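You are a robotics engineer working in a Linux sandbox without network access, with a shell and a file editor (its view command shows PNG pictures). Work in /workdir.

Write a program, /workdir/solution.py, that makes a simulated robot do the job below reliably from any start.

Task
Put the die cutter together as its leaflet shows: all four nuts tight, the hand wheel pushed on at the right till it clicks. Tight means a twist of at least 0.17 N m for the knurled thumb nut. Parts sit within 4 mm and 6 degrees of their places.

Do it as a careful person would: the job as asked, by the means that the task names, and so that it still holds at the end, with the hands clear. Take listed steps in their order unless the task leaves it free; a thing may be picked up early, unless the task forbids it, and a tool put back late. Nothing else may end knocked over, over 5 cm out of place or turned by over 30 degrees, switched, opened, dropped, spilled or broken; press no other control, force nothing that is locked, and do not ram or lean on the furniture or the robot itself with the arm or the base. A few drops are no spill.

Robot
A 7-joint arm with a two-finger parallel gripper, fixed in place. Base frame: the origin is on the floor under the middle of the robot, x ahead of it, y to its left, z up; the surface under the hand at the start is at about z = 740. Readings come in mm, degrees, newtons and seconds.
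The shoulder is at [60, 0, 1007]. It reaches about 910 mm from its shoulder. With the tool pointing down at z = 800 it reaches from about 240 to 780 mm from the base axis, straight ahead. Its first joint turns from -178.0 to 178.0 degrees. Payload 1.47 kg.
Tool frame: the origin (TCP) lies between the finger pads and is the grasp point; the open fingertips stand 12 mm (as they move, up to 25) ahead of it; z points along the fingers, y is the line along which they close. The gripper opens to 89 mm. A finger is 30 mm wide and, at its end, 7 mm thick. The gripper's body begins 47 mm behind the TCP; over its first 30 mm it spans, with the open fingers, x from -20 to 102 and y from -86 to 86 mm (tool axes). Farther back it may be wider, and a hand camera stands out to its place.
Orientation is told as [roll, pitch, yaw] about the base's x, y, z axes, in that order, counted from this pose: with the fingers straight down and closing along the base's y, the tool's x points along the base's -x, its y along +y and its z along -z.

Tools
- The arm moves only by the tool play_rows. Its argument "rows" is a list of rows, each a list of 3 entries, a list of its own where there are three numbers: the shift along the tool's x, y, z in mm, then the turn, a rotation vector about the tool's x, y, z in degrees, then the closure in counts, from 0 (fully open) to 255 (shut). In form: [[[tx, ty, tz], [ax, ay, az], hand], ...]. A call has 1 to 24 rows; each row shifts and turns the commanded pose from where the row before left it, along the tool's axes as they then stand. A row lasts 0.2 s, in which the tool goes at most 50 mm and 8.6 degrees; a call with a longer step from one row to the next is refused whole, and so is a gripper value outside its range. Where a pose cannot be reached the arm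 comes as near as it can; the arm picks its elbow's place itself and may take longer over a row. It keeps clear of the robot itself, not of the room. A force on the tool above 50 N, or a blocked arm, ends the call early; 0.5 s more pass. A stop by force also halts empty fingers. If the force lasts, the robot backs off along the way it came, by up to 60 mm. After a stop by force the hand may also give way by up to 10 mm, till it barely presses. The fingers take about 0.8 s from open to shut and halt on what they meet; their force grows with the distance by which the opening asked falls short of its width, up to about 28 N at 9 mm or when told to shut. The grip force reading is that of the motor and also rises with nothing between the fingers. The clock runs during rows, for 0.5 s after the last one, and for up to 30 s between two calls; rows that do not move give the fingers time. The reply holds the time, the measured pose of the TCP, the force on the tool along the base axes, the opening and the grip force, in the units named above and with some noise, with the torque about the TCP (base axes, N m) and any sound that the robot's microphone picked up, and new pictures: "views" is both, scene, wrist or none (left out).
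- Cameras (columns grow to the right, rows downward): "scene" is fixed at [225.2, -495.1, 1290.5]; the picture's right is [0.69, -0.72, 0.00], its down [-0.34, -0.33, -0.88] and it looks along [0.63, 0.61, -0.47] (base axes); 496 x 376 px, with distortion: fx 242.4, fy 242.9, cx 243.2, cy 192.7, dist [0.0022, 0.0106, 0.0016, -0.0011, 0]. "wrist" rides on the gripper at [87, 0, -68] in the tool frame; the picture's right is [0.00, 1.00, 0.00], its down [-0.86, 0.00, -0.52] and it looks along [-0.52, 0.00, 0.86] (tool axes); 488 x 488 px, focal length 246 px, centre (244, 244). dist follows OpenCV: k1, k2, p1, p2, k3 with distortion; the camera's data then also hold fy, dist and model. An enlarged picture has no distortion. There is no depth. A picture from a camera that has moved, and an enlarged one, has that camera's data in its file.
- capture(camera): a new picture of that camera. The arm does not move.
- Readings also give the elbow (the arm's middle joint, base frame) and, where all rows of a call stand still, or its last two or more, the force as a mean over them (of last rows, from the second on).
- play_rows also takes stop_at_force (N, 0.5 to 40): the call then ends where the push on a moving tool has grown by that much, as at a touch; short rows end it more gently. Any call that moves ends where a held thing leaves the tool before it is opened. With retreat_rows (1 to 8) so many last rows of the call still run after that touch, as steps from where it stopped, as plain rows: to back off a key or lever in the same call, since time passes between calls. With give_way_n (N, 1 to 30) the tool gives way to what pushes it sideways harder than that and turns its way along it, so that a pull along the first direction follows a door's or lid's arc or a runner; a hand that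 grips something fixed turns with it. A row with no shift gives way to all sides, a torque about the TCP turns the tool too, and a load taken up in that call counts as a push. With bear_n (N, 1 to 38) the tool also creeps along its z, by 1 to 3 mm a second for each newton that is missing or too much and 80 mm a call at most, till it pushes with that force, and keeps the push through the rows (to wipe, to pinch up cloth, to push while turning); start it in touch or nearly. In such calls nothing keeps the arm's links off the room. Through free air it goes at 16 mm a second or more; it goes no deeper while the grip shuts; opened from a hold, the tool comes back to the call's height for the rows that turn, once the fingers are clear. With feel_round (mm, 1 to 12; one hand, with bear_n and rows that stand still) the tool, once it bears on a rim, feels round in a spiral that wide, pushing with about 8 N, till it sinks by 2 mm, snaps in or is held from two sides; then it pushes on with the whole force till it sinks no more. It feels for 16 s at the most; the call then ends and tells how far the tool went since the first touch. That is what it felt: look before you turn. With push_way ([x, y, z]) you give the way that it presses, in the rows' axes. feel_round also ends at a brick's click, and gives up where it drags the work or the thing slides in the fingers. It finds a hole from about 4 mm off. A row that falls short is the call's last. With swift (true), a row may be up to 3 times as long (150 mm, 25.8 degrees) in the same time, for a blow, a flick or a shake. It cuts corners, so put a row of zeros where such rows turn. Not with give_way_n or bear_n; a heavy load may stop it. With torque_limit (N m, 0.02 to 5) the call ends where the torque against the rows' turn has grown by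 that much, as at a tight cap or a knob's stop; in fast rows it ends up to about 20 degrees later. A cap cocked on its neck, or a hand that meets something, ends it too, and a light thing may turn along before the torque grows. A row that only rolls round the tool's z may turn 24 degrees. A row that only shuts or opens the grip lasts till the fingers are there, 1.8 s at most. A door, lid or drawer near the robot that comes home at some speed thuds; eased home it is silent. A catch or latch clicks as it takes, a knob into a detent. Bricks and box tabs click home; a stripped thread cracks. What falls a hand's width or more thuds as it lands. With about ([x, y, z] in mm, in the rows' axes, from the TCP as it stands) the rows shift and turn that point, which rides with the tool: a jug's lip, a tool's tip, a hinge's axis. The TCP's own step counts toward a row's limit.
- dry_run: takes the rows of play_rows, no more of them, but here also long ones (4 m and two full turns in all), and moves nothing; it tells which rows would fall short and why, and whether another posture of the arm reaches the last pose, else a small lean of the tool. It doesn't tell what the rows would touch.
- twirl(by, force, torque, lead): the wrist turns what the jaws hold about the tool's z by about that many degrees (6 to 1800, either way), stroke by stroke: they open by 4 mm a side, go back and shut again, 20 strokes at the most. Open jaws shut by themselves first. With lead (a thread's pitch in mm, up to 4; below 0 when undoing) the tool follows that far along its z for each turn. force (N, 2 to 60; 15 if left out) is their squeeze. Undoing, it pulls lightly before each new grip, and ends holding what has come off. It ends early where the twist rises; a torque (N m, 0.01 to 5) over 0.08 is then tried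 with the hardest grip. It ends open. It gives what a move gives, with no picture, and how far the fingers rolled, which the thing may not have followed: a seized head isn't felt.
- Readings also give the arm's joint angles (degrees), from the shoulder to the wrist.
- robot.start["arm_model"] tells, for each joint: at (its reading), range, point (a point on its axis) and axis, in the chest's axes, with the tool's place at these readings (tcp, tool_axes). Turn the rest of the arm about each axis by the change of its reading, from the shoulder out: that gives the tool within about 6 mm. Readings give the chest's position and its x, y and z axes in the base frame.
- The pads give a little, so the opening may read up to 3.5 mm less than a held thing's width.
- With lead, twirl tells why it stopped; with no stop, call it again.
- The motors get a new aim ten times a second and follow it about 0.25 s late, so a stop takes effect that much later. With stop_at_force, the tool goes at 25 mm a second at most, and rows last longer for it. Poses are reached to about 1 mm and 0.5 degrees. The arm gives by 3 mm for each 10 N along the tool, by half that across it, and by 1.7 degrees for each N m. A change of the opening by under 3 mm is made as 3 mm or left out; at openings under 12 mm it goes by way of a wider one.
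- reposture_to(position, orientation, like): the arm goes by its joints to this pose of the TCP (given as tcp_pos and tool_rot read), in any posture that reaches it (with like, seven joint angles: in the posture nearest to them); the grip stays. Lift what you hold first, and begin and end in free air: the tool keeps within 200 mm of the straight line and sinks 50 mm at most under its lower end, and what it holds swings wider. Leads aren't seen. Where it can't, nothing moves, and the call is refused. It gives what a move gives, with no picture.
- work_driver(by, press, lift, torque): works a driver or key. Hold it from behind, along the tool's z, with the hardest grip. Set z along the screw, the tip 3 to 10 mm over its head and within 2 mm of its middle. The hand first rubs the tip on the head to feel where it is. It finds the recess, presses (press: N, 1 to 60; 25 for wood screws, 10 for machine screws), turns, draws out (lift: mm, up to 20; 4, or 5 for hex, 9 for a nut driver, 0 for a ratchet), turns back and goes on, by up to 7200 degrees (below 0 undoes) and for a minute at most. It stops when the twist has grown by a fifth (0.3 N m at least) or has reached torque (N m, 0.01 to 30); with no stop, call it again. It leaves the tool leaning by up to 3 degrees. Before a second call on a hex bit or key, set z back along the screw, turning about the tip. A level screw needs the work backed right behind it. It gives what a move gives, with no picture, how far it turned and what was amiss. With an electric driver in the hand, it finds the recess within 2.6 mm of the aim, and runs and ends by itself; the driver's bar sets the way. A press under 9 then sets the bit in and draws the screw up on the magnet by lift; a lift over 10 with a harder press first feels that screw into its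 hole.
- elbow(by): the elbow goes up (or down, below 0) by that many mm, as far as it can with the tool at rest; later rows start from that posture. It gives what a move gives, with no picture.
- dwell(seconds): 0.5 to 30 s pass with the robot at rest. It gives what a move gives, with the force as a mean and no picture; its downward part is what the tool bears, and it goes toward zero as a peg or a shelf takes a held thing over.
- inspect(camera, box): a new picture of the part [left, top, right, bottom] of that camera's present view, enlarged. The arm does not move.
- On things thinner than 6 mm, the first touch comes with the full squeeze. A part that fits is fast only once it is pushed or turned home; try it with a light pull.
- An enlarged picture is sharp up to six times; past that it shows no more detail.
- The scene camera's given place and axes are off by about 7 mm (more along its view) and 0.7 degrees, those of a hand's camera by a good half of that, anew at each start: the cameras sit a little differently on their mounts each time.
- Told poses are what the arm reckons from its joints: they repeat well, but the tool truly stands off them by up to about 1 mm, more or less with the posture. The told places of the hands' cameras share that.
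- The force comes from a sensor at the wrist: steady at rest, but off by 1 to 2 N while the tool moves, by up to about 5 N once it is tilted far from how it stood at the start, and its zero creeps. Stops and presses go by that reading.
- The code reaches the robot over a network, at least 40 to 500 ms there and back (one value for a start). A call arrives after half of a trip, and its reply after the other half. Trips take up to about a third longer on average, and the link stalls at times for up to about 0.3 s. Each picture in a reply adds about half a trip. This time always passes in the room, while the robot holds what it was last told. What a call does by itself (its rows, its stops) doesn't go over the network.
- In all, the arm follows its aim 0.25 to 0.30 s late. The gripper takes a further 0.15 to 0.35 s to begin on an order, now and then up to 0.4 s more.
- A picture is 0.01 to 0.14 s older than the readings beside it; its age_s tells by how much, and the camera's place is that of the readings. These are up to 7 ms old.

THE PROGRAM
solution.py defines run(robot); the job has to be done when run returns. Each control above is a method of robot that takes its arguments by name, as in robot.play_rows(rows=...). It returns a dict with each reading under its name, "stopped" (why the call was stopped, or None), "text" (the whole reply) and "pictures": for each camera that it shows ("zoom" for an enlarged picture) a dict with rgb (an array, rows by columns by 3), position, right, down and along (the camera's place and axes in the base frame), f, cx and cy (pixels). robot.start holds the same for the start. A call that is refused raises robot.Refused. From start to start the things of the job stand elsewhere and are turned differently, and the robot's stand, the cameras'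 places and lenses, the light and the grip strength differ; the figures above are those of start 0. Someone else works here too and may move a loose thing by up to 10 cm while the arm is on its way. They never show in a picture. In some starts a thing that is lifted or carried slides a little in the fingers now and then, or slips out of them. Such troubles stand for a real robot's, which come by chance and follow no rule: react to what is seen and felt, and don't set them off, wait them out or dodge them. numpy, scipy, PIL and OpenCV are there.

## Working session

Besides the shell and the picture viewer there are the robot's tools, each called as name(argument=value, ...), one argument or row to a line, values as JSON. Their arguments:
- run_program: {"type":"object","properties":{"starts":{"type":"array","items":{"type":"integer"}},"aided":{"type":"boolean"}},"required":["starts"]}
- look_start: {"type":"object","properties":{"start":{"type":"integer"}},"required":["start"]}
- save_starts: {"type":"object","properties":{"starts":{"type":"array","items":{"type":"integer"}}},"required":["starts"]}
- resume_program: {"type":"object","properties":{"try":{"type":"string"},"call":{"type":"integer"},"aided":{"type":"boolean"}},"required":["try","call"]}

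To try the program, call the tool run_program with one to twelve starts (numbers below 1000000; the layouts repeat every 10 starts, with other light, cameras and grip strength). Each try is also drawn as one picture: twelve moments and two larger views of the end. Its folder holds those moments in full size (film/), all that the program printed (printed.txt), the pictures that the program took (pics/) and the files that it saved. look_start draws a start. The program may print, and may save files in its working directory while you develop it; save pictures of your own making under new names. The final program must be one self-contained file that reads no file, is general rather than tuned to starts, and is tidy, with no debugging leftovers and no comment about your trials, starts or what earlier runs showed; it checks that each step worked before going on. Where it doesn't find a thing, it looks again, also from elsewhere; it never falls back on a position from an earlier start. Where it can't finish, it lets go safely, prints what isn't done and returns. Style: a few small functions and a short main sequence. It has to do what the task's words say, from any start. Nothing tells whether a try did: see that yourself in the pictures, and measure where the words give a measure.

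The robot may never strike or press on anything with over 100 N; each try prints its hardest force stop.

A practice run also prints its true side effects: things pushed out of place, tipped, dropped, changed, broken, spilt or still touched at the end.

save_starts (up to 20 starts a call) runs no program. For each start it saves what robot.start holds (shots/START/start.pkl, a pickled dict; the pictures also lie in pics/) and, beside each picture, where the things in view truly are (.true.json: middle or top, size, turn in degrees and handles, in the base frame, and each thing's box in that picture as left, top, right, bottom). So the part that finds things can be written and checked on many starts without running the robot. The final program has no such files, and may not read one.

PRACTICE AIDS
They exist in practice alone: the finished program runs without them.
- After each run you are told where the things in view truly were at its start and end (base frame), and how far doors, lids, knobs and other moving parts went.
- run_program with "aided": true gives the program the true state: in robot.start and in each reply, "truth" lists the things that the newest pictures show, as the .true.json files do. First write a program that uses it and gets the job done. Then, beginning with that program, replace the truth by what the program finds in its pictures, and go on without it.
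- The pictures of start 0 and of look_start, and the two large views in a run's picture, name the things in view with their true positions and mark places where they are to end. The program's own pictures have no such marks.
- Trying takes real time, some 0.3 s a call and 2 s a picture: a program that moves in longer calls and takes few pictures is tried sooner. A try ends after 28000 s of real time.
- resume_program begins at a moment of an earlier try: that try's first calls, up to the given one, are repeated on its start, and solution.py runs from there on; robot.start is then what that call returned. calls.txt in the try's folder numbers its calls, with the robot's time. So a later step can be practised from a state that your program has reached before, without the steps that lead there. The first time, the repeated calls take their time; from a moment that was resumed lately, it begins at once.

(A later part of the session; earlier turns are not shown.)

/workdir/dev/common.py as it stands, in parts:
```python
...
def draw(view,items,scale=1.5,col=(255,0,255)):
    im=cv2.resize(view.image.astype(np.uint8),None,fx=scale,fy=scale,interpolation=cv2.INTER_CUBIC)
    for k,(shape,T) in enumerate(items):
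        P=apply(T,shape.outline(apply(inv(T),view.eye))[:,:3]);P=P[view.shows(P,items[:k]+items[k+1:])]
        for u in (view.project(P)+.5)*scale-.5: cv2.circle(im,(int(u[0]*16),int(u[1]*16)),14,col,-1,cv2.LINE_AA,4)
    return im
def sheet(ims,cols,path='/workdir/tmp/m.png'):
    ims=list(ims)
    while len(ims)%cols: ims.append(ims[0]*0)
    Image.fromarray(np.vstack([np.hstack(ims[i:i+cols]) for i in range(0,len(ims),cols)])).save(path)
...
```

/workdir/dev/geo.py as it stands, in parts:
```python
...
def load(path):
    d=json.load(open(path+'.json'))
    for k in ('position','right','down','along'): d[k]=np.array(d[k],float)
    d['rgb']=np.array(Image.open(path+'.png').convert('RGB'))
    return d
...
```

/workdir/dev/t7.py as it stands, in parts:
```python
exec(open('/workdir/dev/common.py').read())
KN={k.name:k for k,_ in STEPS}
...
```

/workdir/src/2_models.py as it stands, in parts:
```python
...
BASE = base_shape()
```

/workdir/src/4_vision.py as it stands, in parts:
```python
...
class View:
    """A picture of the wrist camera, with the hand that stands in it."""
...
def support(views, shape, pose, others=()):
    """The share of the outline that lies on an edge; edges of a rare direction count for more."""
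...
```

```bash
cd /workdir && grep -v "^  #\|^  view" runs/009_start0/log.txt | cut -c1-260 | head -75; grep "^  #" runs/009_start0/log.txt | tail -12 | cut -c1-250; wc -l solution.py
```

```text
> find_base ( (v0 v1 v2 v3 v4 v5 v6 v7 v8 v9 v10 v11 v12 v13 v14 v15) [204.2 187.  166.7]) => [564.6  30.8 740.    0.   -0.    0.1] cpu32
> stock bridge[748.3 298.7 761.7   0.3   0.6  94.6]s0.82
      steel roller[ 731.8 -173.   761.4   -0.7   -0.    -1.1]s0.82
      cap[341.9 357.9 746.   -1.3   0.2 122.2]s0.79
      tall block[707.3 -40.2 763.1  -0.6   0.1  42.3]s0.76
      nut[ 421.  -127.7  747.    -0.4   -0.9    9. ]s0.76
      nut[397.4   2.8 746.9  -2.3   0.2   9. ]s0.76
      short block[581.2 503.5 760.   -0.6   0.2 172.3]s0.75
      nut[ 462.2 -155.5  747.1    1.8   -2.2    9. ]s0.75
      cap[640.2 382.8 754.3   0.7  -0.1  52.9]s0.75
      tall block[717.   44.9 763.2  -0.3   0.2  47.9]s0.74
      cutting plate[700.2 204.3 759.1   0.8  -0.9   0.9]s0.71
      hand wheel[ 594.7 -173.1  774.2   -2.8   -0.    -1.1]s0.71
      nut[ 525.8 -201.2  755.1    2.1   -3.9    8.9]s0.67
      short block[390.9  94.5 758.8   0.3  -0.1  56.4]s0.65
      drive roller[ 666.1 -172.1  760.5   -1.3   -0.    -0.3]s0.62
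     
> search ( tall block (v26 v27) [707.3 -40.2 763.1] 24) => tall block[706.9 -40.2 763.5   0.2  -0.1  42.1]s0.90 cpu2
> shortfall ([ 564.5   71.8  813.  -180.    -0.     0.1] 14 <(11939, 3)>) => 4.50 cpu0
> plan_fitting ( tall block[706.9 -40.2 763.5   0.2  -0.1  42.1]s0.90 [564.5  71.8 775.    0.   -0.    0.1]) => (grip(w14 b9.0 [  0.  -0.  38. 180.   0.  -0.]) [706.9 -40.2 763.5   0.2  -0.1  42.1] None) cpu0
> take ( tall block[706.9 -40.2 763.5   0.2  -0.1  42.1]s0.90 (v26 v27) grip(w14 b9.0 [  0.  -0.  38. 180.   0.  -0.]) [706.9 -40.2 763.5   0.2  -0.1  42.1]) => [   0.     0.4   37.9 -179.8    0.2   -0.1] cpu0
> see_hold ( tall block [   0.     0.4   37.9 -179.8    0.2   -0.1]) => [  0.    0.2  37.8 179.5  -0.4   0.1] cpu0
> see_base ( tall block [  0.    0.2  37.8 179.5  -0.4   0.1]) => [564.8  31.  740.    0.   -0.    0.2] cpu0
> shortfall ([ 564.4   71.8  812.8 -179.5   -0.4    0.3] 14 <(11329, 3)>) => 5.00 cpu0
> lower_on ( tall block grip(w14 b9.0 [  0.  -0.  38. 180.   0.  -0.]) [   0.     0.4   37.9 -179.8    0.2   -0.1] [ 0. 41. 35.  0.  0.  0.]) => None cpu0
> check_seat ( tall block [ 0. 41. 35.  0.  0.  0.]) => ([ 0.8  0.1  0.2 -0.1  0.3  0.7] 0.82) cpu0
> search ( tall block (v32 v33) [717.   44.9 763.2] 24) => tall block[716.8  45.  763.3   0.1  -0.2  47.5]s0.92 cpu2
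> shortfall ([ 564.7  -10.2  813.  -180.    -0.     0.1] 14 <(12541, 3)>) => 4.50 cpu0
> plan_fitting ( tall block[716.8  45.  763.3   0.1  -0.2  47.5]s0.92 [564.7 -10.2 775.    0.   -0.    0.1]) => (grip(w14 b9.0 [  0.  -0.  38. 180.   0.  -0.]) [716.8  45.  763.3   0.1  -0.2  47.5] None) cpu0
> take ( tall block[716.8  45.  763.3   0.1  -0.2  47.5]s0.92 (v32 v33) grip(w14 b9.0 [  0.  -0.  38. 180.   0.  -0.]) [716.8  45.  763.3   0.1  -0.2  47.5]) => [ -0.1  -0.1  37.8 180.    0.   -0.4] cpu0
> see_hold ( tall block [ -0.1  -0.1  37.8 180.    0.   -0.4]) => [  0.3   0.1  37.6 179.8  -0.2   0.3] cpu0
> see_base ( tall block [  0.3   0.1  37.6 179.8  -0.2   0.3]) => [564.4  30.8 740.1   0.   -0.    0.1] cpu0
> shortfall ([ 564.   -10.2  812.7 -179.8   -0.2    0.4] 14 <(11329, 3)>) => 5.00 cpu0
> lower_on ( tall block grip(w14 b9.0 [  0.  -0.  38. 180.   0.  -0.]) [ -0.1  -0.1  37.8 180.    0.   -0.4] [  0. -41.  35.   0.   0.   0.]) => None cpu0
> check_seat ( tall block [  0. -41.  35.   0.   0.   0.]) => ([-0.3  0.4  0.5 -0.1  0.2 -0.1] 0.80) cpu0
> search ( drive roller (v38 v39) [ 666.1 -172.1  760.5] 24) => drive roller[ 666.6 -171.9  761.8    0.1    0.    -0.9]s0.78 cpu2
> shortfall ([ 564.6   30.8  812.3 -180.     0.   -89.9] 28 <(12548, 3)>) => 0.00 cpu0
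> plan_fitting ( drive roller[ 666.6 -171.9  761.8    0.1    0.    -0.9]s0.78 [564.6  30.8 792.5   0.   -0.    0.1]) => (grip(w28 b7.2 [ -0.   -0.   19.8 180.    0.  -90. ]) [ 666.6 -171.9  761.8    0.1    0.    -0.9] None) cpu0
> take ( drive roller[ 666.6 -171.9  761.8    0.1    0.    -0.9]s0.78 (v38 v39) grip(w28 b7.2 [ -0.   -0.   19.8 180.    0.  -90. ]) [ 666.6 -171.9  761.8    0.1    0.    -0.9]) => [ -0.   -0.1  19.6 179.7  -0.3 -90.1] cpu0
> see_hold ( drive roller [ -0.   -0.1  19.6 179.7  -0.3 -90.1]) => [  0.2   0.   19.1 177.5  -0.3 -89.9] cpu0
> see_base ( drive roller [  0.2   0.   19.1 177.5  -0.3 -89.9]) => [564.7  30.7 740.    0.   -0.    0.2] cpu0
> shortfall ([ 564.7   30.   811.6 -179.7    2.5  -89.7] 28 <(12548, 3)>) => 0.00 cpu0
> lower_on ( drive roller grip(w28 b7.2 [ -0.   -0.   19.8 180.    0.  -90. ]) [ -0.   -0.1  19.6 179.7  -0.3 -90.1] [ 0.   0.  52.5  0.   0.   0. ]) => None cpu0
> check_seat ( drive roller [ 0.   0.  52.5  0.   0.   0. ]) => ([ 0.7  0.2  0.1  0.6  0.  -0.5] 0.73) cpu0
> search ( cutting plate (v44 v45) [700.2 204.3 759.1] 24) => cutting plate[700.6 204.4 759.   -0.1   0.2   1. ]s0.93 cpu2
> shortfall ([ 564.6   30.8  825.6 -180.    -0.     0.1] 58 <(13830, 3)>) => 3.50 cpu0
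> plan_fitting ( cutting plate[700.6 204.4 759.   -0.1   0.2   1. ]s0.93 [564.6  30.8 809.3   0.   -0.    0.1]) => (grip(w58 b8.0 [  0.   -0.   16.2 180.    0.   -0. ]) [700.6 204.4 759.   -0.1   0.2   1. ] None) cpu0
> take ( cutting plate[700.6 204.4 759.   -0.1   0.2   1. ]s0.93 (v44 v45) grip(w58 b8.0 [  0.   -0.   16.2 180.    0.   -0. ]) [700.6 204.4 759.   -0.1   0.2   1. ]) => [ -0.2   0.3  15.9 179.8   0.2   0.4] cpu0
> see_hold ( cutting plate [ -0.2   0.3  15.9 179.8   0.2   0.4]) => [ -0.5   0.1  16.4 180.   -0.3   0.3] cpu0
> see_base ( cutting plate [ -0.5   0.1  16.4 180.   -0.3   0.3]) => [564.8  30.9 740.    0.   -0.    0.2] cpu0
> shortfall ([ 565.3   31.   825.7 -180.    -0.3    0.5] 58 <(13830, 3)>) => 3.50 cpu0
> lower_on ( cutting plate grip(w58 b8.0 [  0.   -0.   16.2 180.    0.   -0. ]) [ -0.2   0.3  15.9 179.8   0.2   0.4] [ 0.   0.  69.3  0.   0.   0. ]) => None cpu0
> check_seat ( cutting plate [ 0.   0.  69.3  0.   0.   0. ]) => ([ 1.6  0.1  0.3  0.3 -0.   0.2] 0.84) cpu0
> search ( short block (v50 v51) [581.2 503.5 760. ] 24) => short block[581.  503.4 760.   -0.1  -0.2 172.5]s0.87 cpu3
> plan_fitting ( short block[581.  503.4 760.   -0.1  -0.2 172.5]s0.87 [564.5  71.8 816.5   0.   -0.    0.1]) => None cpu0
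> plan_transfer ( short block[581.  503.4 760.   -0.1  -0.2 172.5]s0.87) => (grip(w14 b10.5 [  4.4   0.   29.9 180.  -15.  180. ]) [581.  503.4 760.   -0.1  -0.2 172.5] [ 360.   220.   758.5    0.     0.  -150. ]) cpu4
> take ( short block[581.  503.4 760.   -0.1  -0.2 172.5]s0.87 (v50 v51) grip(w14 b10.5 [  4.4   0.   29.9 180.  -15.  180. ]) [581.  503.4 760.   -0.1  -0.2 172.5]) => [  -3.    -0.2   29.7  179.9   15.  -179.9] cpu0
> see_hold ( short block [  -3.    -0.2   29.7  179.9   15.  -179.9]) => [  -3.    -0.1   30.1  179.6   14.8 -179.9] cpu0
> put_down ( short block grip(w14 b10.5 [  4.4   0.   29.9 180.  -15.  180. ]) [  -3.    -0.2   29.7  179.9   15.  -179.9] [ 360.   220.   758.5    0.     0.  -150. ]) => None cpu0
> search ( short block (v54 v55) [360.  220.  758.5] 24) => short block[360.7 220.8 759.4   0.1  -0.1  29.8]s0.81 cpu3
> shortfall ([ 564.5   71.8  850.  -180.    -0.     0.1] 14 <(15338, 3)>) => 0.00 cpu0
> plan_fitting ( short block[360.7 220.8 759.4   0.1  -0.1  29.8]s0.81 [564.5  71.8 816.5   0.   -0.    0.1]) => (grip(w14 b9.0 [  0.   -0.   33.5 180.    0.   -0. ]) [360.7 220.8 759.4   0.1  -0.1  29.8] None) cpu0
> take ( short block[360.7 220.8 759.4   0.1  -0.1  29.8]s0.81 (v54 v55) grip(w14 b9.0 [  0.   -0.   33.5 180.    0.   -0. ]) [360.7 220.8 759.4   0.1  -0.1  29.8]) => [   0.4    0.3   33.3 -180.    -0.1    0.1] cpu0
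> see_hold ( short block [   0.4    0.3   33.3 -180.    -0.1    0.1]) => [   0.3   -0.3   33.5 -178.4    0.     0.1] cpu0
> see_base ( short block [   0.3   -0.3   33.5 -178.4    0.     0.1]) => [564.6  31.1 740.    0.   -0.    0.2] cpu0
> shortfall ([564.2  72.7 850.1 178.4   0.    0.3] 14 <(15082, 3)>) => 0.00 cpu0
> lower_on ( short block grip(w14 b9.0 [  0.   -0.   33.5 180.    0.   -0. ]) [   0.4    0.3   33.3 -180.    -0.1    0.1] [ 0.  41.  76.5  0.   0.   0. ]) => None cpu0
> check_seat ( short block [ 0.  41.  76.5  0.   0.   0. ]) => ([-0.1 -0.1  0.7  0.1 -0.2  0.2] 0.82) cpu0
> search ( short block (v60 v61) [390.9  94.5 758.8] 24) => short block[391.6  95.  759.5   0.   -0.2  56.5]s0.78 cpu2
> shortfall ([ 564.7  -10.2  850.  -180.    -0.     0.1] 14 <(16919, 3)>) => 0.00 cpu0
> plan_fitting ( short block[391.6  95.  759.5   0.   -0.2  56.5]s0.78 [564.7 -10.2 816.5   0.   -0.    0.1]) => (grip(w14 b9.0 [  0.   -0.   33.5 180.    0.   -0. ]) [391.6  95.  759.5   0.   -0.2  56.5] None) cpu0
> take ( short block[391.6  95.  759.5   0.   -0.2  56.5]s0.78 (v60 v61) grip(w14 b9.0 [  0.   -0.   33.5 180.    0.   -0. ]) [391.6  95.  759.5   0.   -0.2  56.5]) => [  -0.     0.3   33.4 -179.8   -0.1    0.2] cpu0
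> see_hold ( short block [  -0.     0.3   33.4 -179.8   -0.1    0.2]) => [   0.5   -0.2   33.9 -179.    -0.1    0.2] cpu0
> see_base ( short block [   0.5   -0.2   33.9 -179.    -0.1    0.2]) => [564.2  30.9 740.    0.   -0.    0.1] cpu0
> shortfall ([563.8  -9.7 850.4 179.   -0.1   0.3] 14 <(15403, 3)>) => 0.00 cpu0
  #410 t674 play_ 2  [565.2, 32.2, 899.3] [0.2, -1.8, -89.6] F [-0.3, 0.0, -3.2] w 27.6  | J [36, 13, -34, 115, 7, 54, -91]
  #411 t675 play_ 2  [565.1, 31.9, 899.3] [0.2, -1.8, -89.6] F [-0.2, 0.0, -3.3] w 27.6  | J [36, 13, -34, 115, 7, 54, -91]
  #412 t676 play_ 1  [565.7, 31.3, 899.3] [-0.2, -2.2, -89.6] F [-0.4, -0.1, -3.4] w 27.6  | J [36, 14, -34, 114, 6, 55, -91]
  #413 t678 play_ 2  [565.8, 31.2, 899.3] [-0.2, -2.2, -89.6] F [-0.3, -0.1, -3.4] w 27.6  | J [36, 14, -34, 114, 6, 55, -91]
  #414 t679 play_ 1  [564.2, 31.2, 899.1] [-0.2, -2.2, -89.6] F [-0.1, 0.1, -3.2] w 27.6  | J [36, 13, -34, 115, 6, 55, -91]
  #415 t680 play_ 2  [564.3, 31.1, 899.1] [-0.2, -2.2, -89.6] F [-0.2, 0.1, -3.2] w 27.6  | J [36, 13, -34, 115, 6, 55, -91]
  #416 t681 play_ 1  [565.3, 31.2, 898.9] [-0.2, -1.5, -90.1] F [-0.2, 0.2, -3.2] w 27.6  | J [36, 13, -34, 115, 7, 55, -91]
  #417 t682 play_ 2  [565.2, 31.3, 898.9] [-0.2, -1.5, -90.1] F [-0.1, 0.2, -3.2] w 27.6  | J [36, 13, -34, 115, 7, 55, -91]
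  #418 t683 play_ 1  [565.7, 30.9, 900.0] [0.1, -1.8, -89.6] F [-0.1, 0.1, -3.4] w 27.6  | J [36, 13, -34, 115, 7, 54, -91]
  #419 t686 play_ 9 {'stop_at_force': 4} [564.3, 32.4, 890.9] [-0.2, -2.2, -89.6] F [-0.3, 0.1, -3.4] w 27.6  | J [39, 14, -36, 115, 8, 54, -92]
  #420 t689 play_ 11 {'stop_at_force': 8} [565.9, 30.2, 849.7] [-0.2, -1.9, -89.5] F [-0.6, -0.3, -1.1] w 27.6  | J [37, 19, -34, 117, 12, 48, -95]
  #421 t691 play_ 6 {'stop_at_force': 4} [565.6, 30.5, 849.7] [-0.3, -2.0, -89.5] F [-0.7, 0.1, -1.1] w 27.6 STOP stopped in row 4: the force on the tool changed by as much as was asked; the commanded pos | J [37, 19, -34, 117, 11, 48, -94]
1103 solution.py
```

```bash
cd /workdir && awk '/> see_base \( tall|> see_base \( short/{f=1} f{print} /> lower_on/{f=0}' runs/009_start0/log.txt | sed 's/play_ //; s/stop_at_force/saf/' | cut -c1-150 | head -64; cat > dev/ov.py <<'E'
exec(open('/workdir/dev/common.py').read())
d=pickle.load(open(f'runs/{sys.argv[1]}/log.pkl','rb'));ims=[]
for i in eval(sys.argv[2]):
    p=d['pics'][i];v=View(p['pic'],p['width'],d['mount']);last={}
    for name,T,g,vs in p['fits']:
        sh=BASE if name=='BASE' else globals()[name].shape
        sc=support([v],sh,T)
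        if sc>last.get(name,(-1,))[0]: last[name]=(sc,sh,T)
    im=draw(v,[x[1:] for x in last.values()] if len(sys.argv)<6 else [],float(sys.argv[4]) if len(sys.argv)>4 else 1);cv2.putText(im,str(i),(4,16),0,.6,(255,255,0));ims.append(im)
sheet(ims,int(sys.argv[3]))
E
grep -B1 "see_hold" runs/009_start0/log.txt | grep view | tr -d '\n'; python dev/ov.py 009_start0 "[29,41,47,57,69,70]" 3 1.1
```

```text
> see_base ( tall block [  0.    0.2  37.8 179.5  -0.4   0.1]) => [564.8  31.  740.    0.   -0.    0.2] cpu0
> shortfall ([ 564.4   71.8  812.8 -179.5   -0.4    0.3] 14 <(11329, 3)>) => 5.00 cpu0
  #105 t189 2  [565.0, 72.0, 927.0] [-0.2, 0.4, -179.8] F [0.0, 0.1, -1.1] w 14.0  | J [24, 10, -17, 112, 4, 58, 5]
  #106 t190 2  [565.0, 72.0, 927.1] [-0.2, 0.4, -179.8] F [-0.1, 0.2, -1.2] w 14.0  | J [24, 10, -17, 112, 4, 58, 5]
  #107 t191 1  [565.8, 72.8, 926.5] [-0.2, 0.3, -179.8] F [-0.2, 0.3, -1.3] w 14.0  | J [24, 10, -17, 112, 4, 58, 5]
  #108 t192 2  [565.8, 72.7, 927.4] [-0.2, 0.4, -179.8] F [-0.1, 0.2, -1.3] w 14.0  | J [24, 10, -17, 112, 4, 58, 5]
  #109 t193 1  [564.9, 72.0, 926.9] [-1.0, 0.4, -179.3] F [-0.2, 0.3, -1.3] w 14.0  | J [24, 10, -17, 112, 4, 58, 4]
  #110 t195 2  [565.0, 71.9, 926.9] [-0.9, 0.4, -179.3] F [-0.2, 0.2, -1.3] w 14.0  | J [24, 10, -17, 112, 4, 58, 4]
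  #111 t196 1  [565.1, 72.0, 926.4] [-0.6, 0.0, -179.8] F [-0.4, 0.1, -1.1] w 14.0  | J [24, 10, -17, 112, 4, 58, 5]
  #112 t197 2  [565.1, 72.0, 926.6] [-0.6, 0.0, -179.8] F [-0.3, 0.2, -1.1] w 14.0  | J [24, 10, -17, 112, 4, 58, 5]
  #113 t198 1  [565.7, 72.6, 927.2] [-0.4, 0.9, -179.8] F [-0.3, 0.2, -1.2] w 14.0  | J [24, 10, -17, 112, 4, 57, 5]
  #114 t201 9 {'saf': 4} [564.7, 71.3, 919.0] [-0.4, 0.1, -179.3] F [-0.1, 0.1, -1.0] w 14.0  | J [24, 11, -17, 113, 4, 57, 4]
  #115 t206 24 {'saf': 8} [565.0, 71.8, 825.5] [-0.5, 0.1, -179.8] F [-0.1, 0.2, -1.1] w 14.0  | J [26, 19, -18, 118, 9, 44, 1]
  #116 t207 1 {'saf': 8} [565.4, 72.0, 821.8] [-0.5, 0.1, -179.8] F [-0.1, 0.1, -1.1] w 14.0  | J [25, 20, -18, 118, 10, 43, 1]
  #117 t209 4 {'saf': 4} [565.5, 72.0, 817.8] [-0.5, 0.9, -179.8] F [-0.3, 0.3, -1.0] w 14.0  | J [26, 20, -18, 119, 10, 41, 1]
  #118 t211 1  [565.6, 72.0, 817.9] [-0.5, 0.9, -179.3] F [-0.2, 0.3, 0.1] w 20.8  | J [25, 20, -18, 119, 10, 41, 0]
  #119 t212 2  [565.6, 72.0, 817.9] [-0.5, 0.9, -179.3] F [-0.2, 0.2, 0.0] w 20.8  | J [25, 20, -18, 119, 10, 41, 0]
  #120 t214 5  [565.7, 72.3, 858.5] [-0.4, 0.9, -179.3] F [-0.2, 0.2, -0.1] w 20.8  | J [26, 16, -19, 118, 7, 47, 2]
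> lower_on ( tall block grip(w14 b9.0 [  0.  -0.  38. 180.   0.  -0.]) [   0.     0.4   37.9 -179.8    0.2   -0.1] [ 0. 41. 35.  0.  0.  0.]) => None 
> see_base ( tall block [  0.3   0.1  37.6 179.8  -0.2   0.3]) => [564.4  30.8 740.1   0.   -0.    0.1] cpu0
> shortfall ([ 564.   -10.2  812.7 -179.8   -0.2    0.4] 14 <(11329, 3)>) => 5.00 cpu0
  #153 t262 2  [564.5, -10.2, 926.6] [-0.3, 0.1, -179.7] F [-0.1, 0.1, -1.2] w 14.0  | J [13, 9, -15, 113, 3, 58, -4]
  #154 t263 2  [564.6, -10.2, 926.7] [-0.3, 0.1, -179.7] F [0.0, 0.1, -1.0] w 14.0  | J [13, 9, -15, 113, 3, 58, -4]
  #155 t264 1  [565.4, -9.3, 926.3] [0.1, 0.5, -179.7] F [-0.1, 0.1, -1.0] w 14.0  | J [13, 9, -15, 113, 3, 58, -3]
  #156 t266 2  [565.2, -9.4, 926.2] [0.1, 0.4, -179.7] F [-0.3, 0.0, -1.0] w 14.0  | J [13, 9, -15, 113, 3, 58, -3]
  #157 t267 1  [564.6, -10.3, 926.8] [-0.3, 0.0, -179.7] F [-0.2, 0.1, -1.1] w 14.0  | J [13, 9, -15, 113, 3, 58, -4]
  #158 t268 2  [564.7, -10.1, 926.9] [-0.3, 0.1, -179.7] F [-0.1, 0.1, -1.2] w 14.0  | J [13, 9, -15, 113, 3, 58, -4]
  #159 t269 1  [565.5, -9.4, 927.6] [-0.3, 0.1, -179.7] F [-0.2, 0.1, -1.2] w 14.0  | J [13, 9, -15, 113, 3, 58, -4]
  #160 t270 2  [565.5, -9.7, 927.4] [-0.3, 0.1, -179.7] F [-0.1, 0.1, -1.2] w 14.0  | J [13, 9, -15, 113, 3, 58, -4]
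  #161 t271 1  [565.0, -9.9, 926.7] [0.1, 0.4, -179.1] F [-0.2, 0.0, -1.1] w 14.0  | J [13, 9, -15, 113, 3, 58, -4]
  #162 t274 8 {'saf': 4} [564.5, -9.8, 918.1] [0.1, 0.4, -179.7] F [-0.2, 0.2, -1.1] w 14.0  | J [13, 9, -15, 114, 3, 56, -3]
  #163 t279 24 {'saf': 8} [565.1, -9.3, 825.0] [-0.3, 0.0, -179.6] F [-0.2, 0.2, -1.4] w 14.0  | J [15, 18, -17, 119, 8, 43, -7]
  #164 t280 1 {'saf': 8} [564.9, -9.5, 820.9] [-0.3, 0.0, -179.6] F [-0.2, 0.2, -1.0] w 14.0  | J [15, 19, -17, 119, 8, 43, -8]
  #165 t282 4 {'saf': 4} [565.5, -9.9, 817.6] [-0.3, 0.0, -179.6] F [-0.1, 0.1, -1.1] w 14.0  | J [15, 19, -17, 119, 9, 42, -8]
  #166 t284 1  [565.8, -9.9, 818.0] [-0.3, 0.0, -179.6] F [0.0, 0.2, 0.1] w 20.4  | J [15, 19, -17, 119, 9, 42, -8]
  #167 t285 2  [565.6, -9.9, 817.8] [-0.3, 0.0, -179.6] F [0.0, 0.2, 0.0] w 20.4  | J [15, 19, -17, 119, 9, 42, -8]
  #168 t287 5  [564.8, -10.3, 858.0] [-0.3, 0.1, -179.7] F [-0.2, 0.1, -0.2] w 20.8  | J [16, 15, -18, 118, 6, 48, -6]
> lower_on ( tall block grip(w14 b9.0 [  0.  -0.  38. 180.   0.  -0.]) [ -0.1  -0.1  37.8 180.    0.   -0.4] [  0. -41.  35.   0.   0.   0.]) => None 
> see_base ( short block [   0.3   -0.3   33.5 -178.4    0.     0.1]) => [564.6  31.1 740.    0.   -0.    0.2] cpu0
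> shortfall ([564.2  72.7 850.1 178.4   0.    0.3] 14 <(15082, 3)>) => 0.00 cpu0
  #324 t540 2  [564.8, 73.1, 918.8] [1.6, -0.1, -179.9] F [-0.2, -0.1, -0.8] w 14.0  | J [42, 13, -35, 112, 7, 58, 4]
  #325 t541 2  [564.8, 73.1, 918.5] [1.6, 0.0, -179.9] F [-0.2, 0.0, -0.9] w 14.0  | J [42, 13, -35, 112, 7, 58, 4]
  #326 t542 1  [564.9, 72.8, 918.3] [1.6, 0.0, -179.4] F [-0.3, -0.1, -0.8] w 14.0  | J [42, 13, -35, 112, 7, 58, 3]
  #327 t543 2  [564.9, 72.8, 918.3] [1.6, 0.0, -179.4] F [-0.2, -0.1, -0.7] w 14.0  | J [42, 13, -35, 112, 7, 58, 3]
  #328 t546 8 {'saf': 4} [564.7, 72.5, 910.1] [1.6, -0.1, -179.9] F [0.0, -0.3, -0.7] w 14.0  | J [42, 13, -35, 113, 7, 57, 3]
  #329 t549 15 {'saf': 8} [564.8, 72.5, 853.2] [1.6, -0.1, -179.9] F [0.0, 0.0, -0.8] w 14.0  | J [40, 19, -33, 116, 11, 49, 1]
  #330 t551 5 {'saf': 4} [565.3, 72.4, 850.9] [1.6, 0.1, -179.4] F [-0.9, -0.3, 2.2] w 14.0  | J [39, 19, -32, 117, 11, 48, 0]
  #331 t553 1  [565.2, 72.6, 849.2] [1.6, 0.1, -179.4] F [-0.4, -0.2, -0.1] w 20.4  | J [39, 19, -32, 117, 11, 48, 0]
  #332 t554 2  [565.3, 72.6, 849.3] [1.5, 0.1, -179.4] F [-0.4, -0.1, 0.0] w 20.4  | J [39, 19, -32, 117, 11, 48, 0]
  #333 t556 5  [564.5, 72.9, 889.4] [1.5, 0.2, -179.4] F [-0.4, -0.1, 0.1] w 20.4  | J [40, 15, -33, 115, 8, 53, 2]
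> lower_on ( short block grip(w14 b9.0 [  0.   -0.   33.5 180.    0.   -0. ]) [   0.4    0.3   33.3 -180.    -0.1    0.1] [ 0.  41.  76.5  0.   0.   0
> see_base ( short block [   0.5   -0.2   33.9 -179.    -0.1    0.2]) => [564.2  30.9 740.    0.   -0.    0.1] cpu0
> shortfall ([563.8  -9.7 850.4 179.   -0.1   0.3] 14 <(15403, 3)>) => 0.00 cpu0
  #364 t599 2  [564.5, -8.6, 918.7] [1.1, 0.0, -179.3] F [-0.3, -0.1, -0.6] w 14.0  | J [51, 16, -55, 114, 14, 58, -12]
  #365 t600 2  [564.5, -8.7, 918.8] [1.0, 0.0, -179.3] F [-0.2, 0.0, -0.6] w 14.0  | J [50, 16, -55, 114, 14, 58, -12]
  #366 t601 1  [565.2, -9.4, 918.6] [1.1, 0.0, -179.8] F [-0.3, 0.0, -0.6] w 14.0  | J [50, 16, -55, 113, 14, 58, -11]
  #367 t603 2  [565.2, -9.3, 918.7] [1.0, 0.0, -179.8] F [-0.4, -0.1, -0.8] w 14.0  | J [50, 16, -55, 113, 14, 58, -11]
  #368 t604 1  [564.3, -10.2, 918.2] [1.0, 0.0, -179.8] F [-0.3, 0.0, -0.5] w 14.0  | J [50, 16, -55, 114, 14, 58, -11]
  #369 t605 2  [564.3, -10.2, 918.2] [1.0, 0.0, -179.8] F [-0.3, 0.1, -0.5] w 14.0  | J [50, 16, -55, 114, 14, 58, -11]
  #370 t606 1  [565.2, -9.4, 918.9] [1.1, 0.0, -179.8] F [-0.4, 0.1, -0.7] w 14.0  | J [50, 16, -55, 113, 14, 58, -11]
  #371 t607 2  [565.2, -9.4, 919.0] [1.0, 0.0, -179.8] F [-0.4, 0.0, -0.7] w 14.0  | J [50, 16, -55, 113, 14, 58, -11]
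  #372 t608 1  [565.2, -9.4, 919.0] [1.0, 0.0, -179.8] F [-0.5, 0.1, -0.8] w 14.0  | J [50, 16, -55, 113, 14, 58, -11]
  #373 t611 9 {'saf': 4} [564.7, -9.9, 910.4] [0.7, 0.3, -179.3] F [-0.2, 0.0, -0.6] w 14.0  | J [50, 16, -54, 114, 15, 57, -12]
  #374 t615 15 {'saf': 8} [564.4, -9.8, 853.6] [1.4, 0.2, -179.8] F [-0.3, -0.1, -0.8] w 14.0  | J [46, 22, -50, 118, 20, 49, -15]
  view 29  view 35  view 41  view 47  view 53  view 57  view 63  view 69
```

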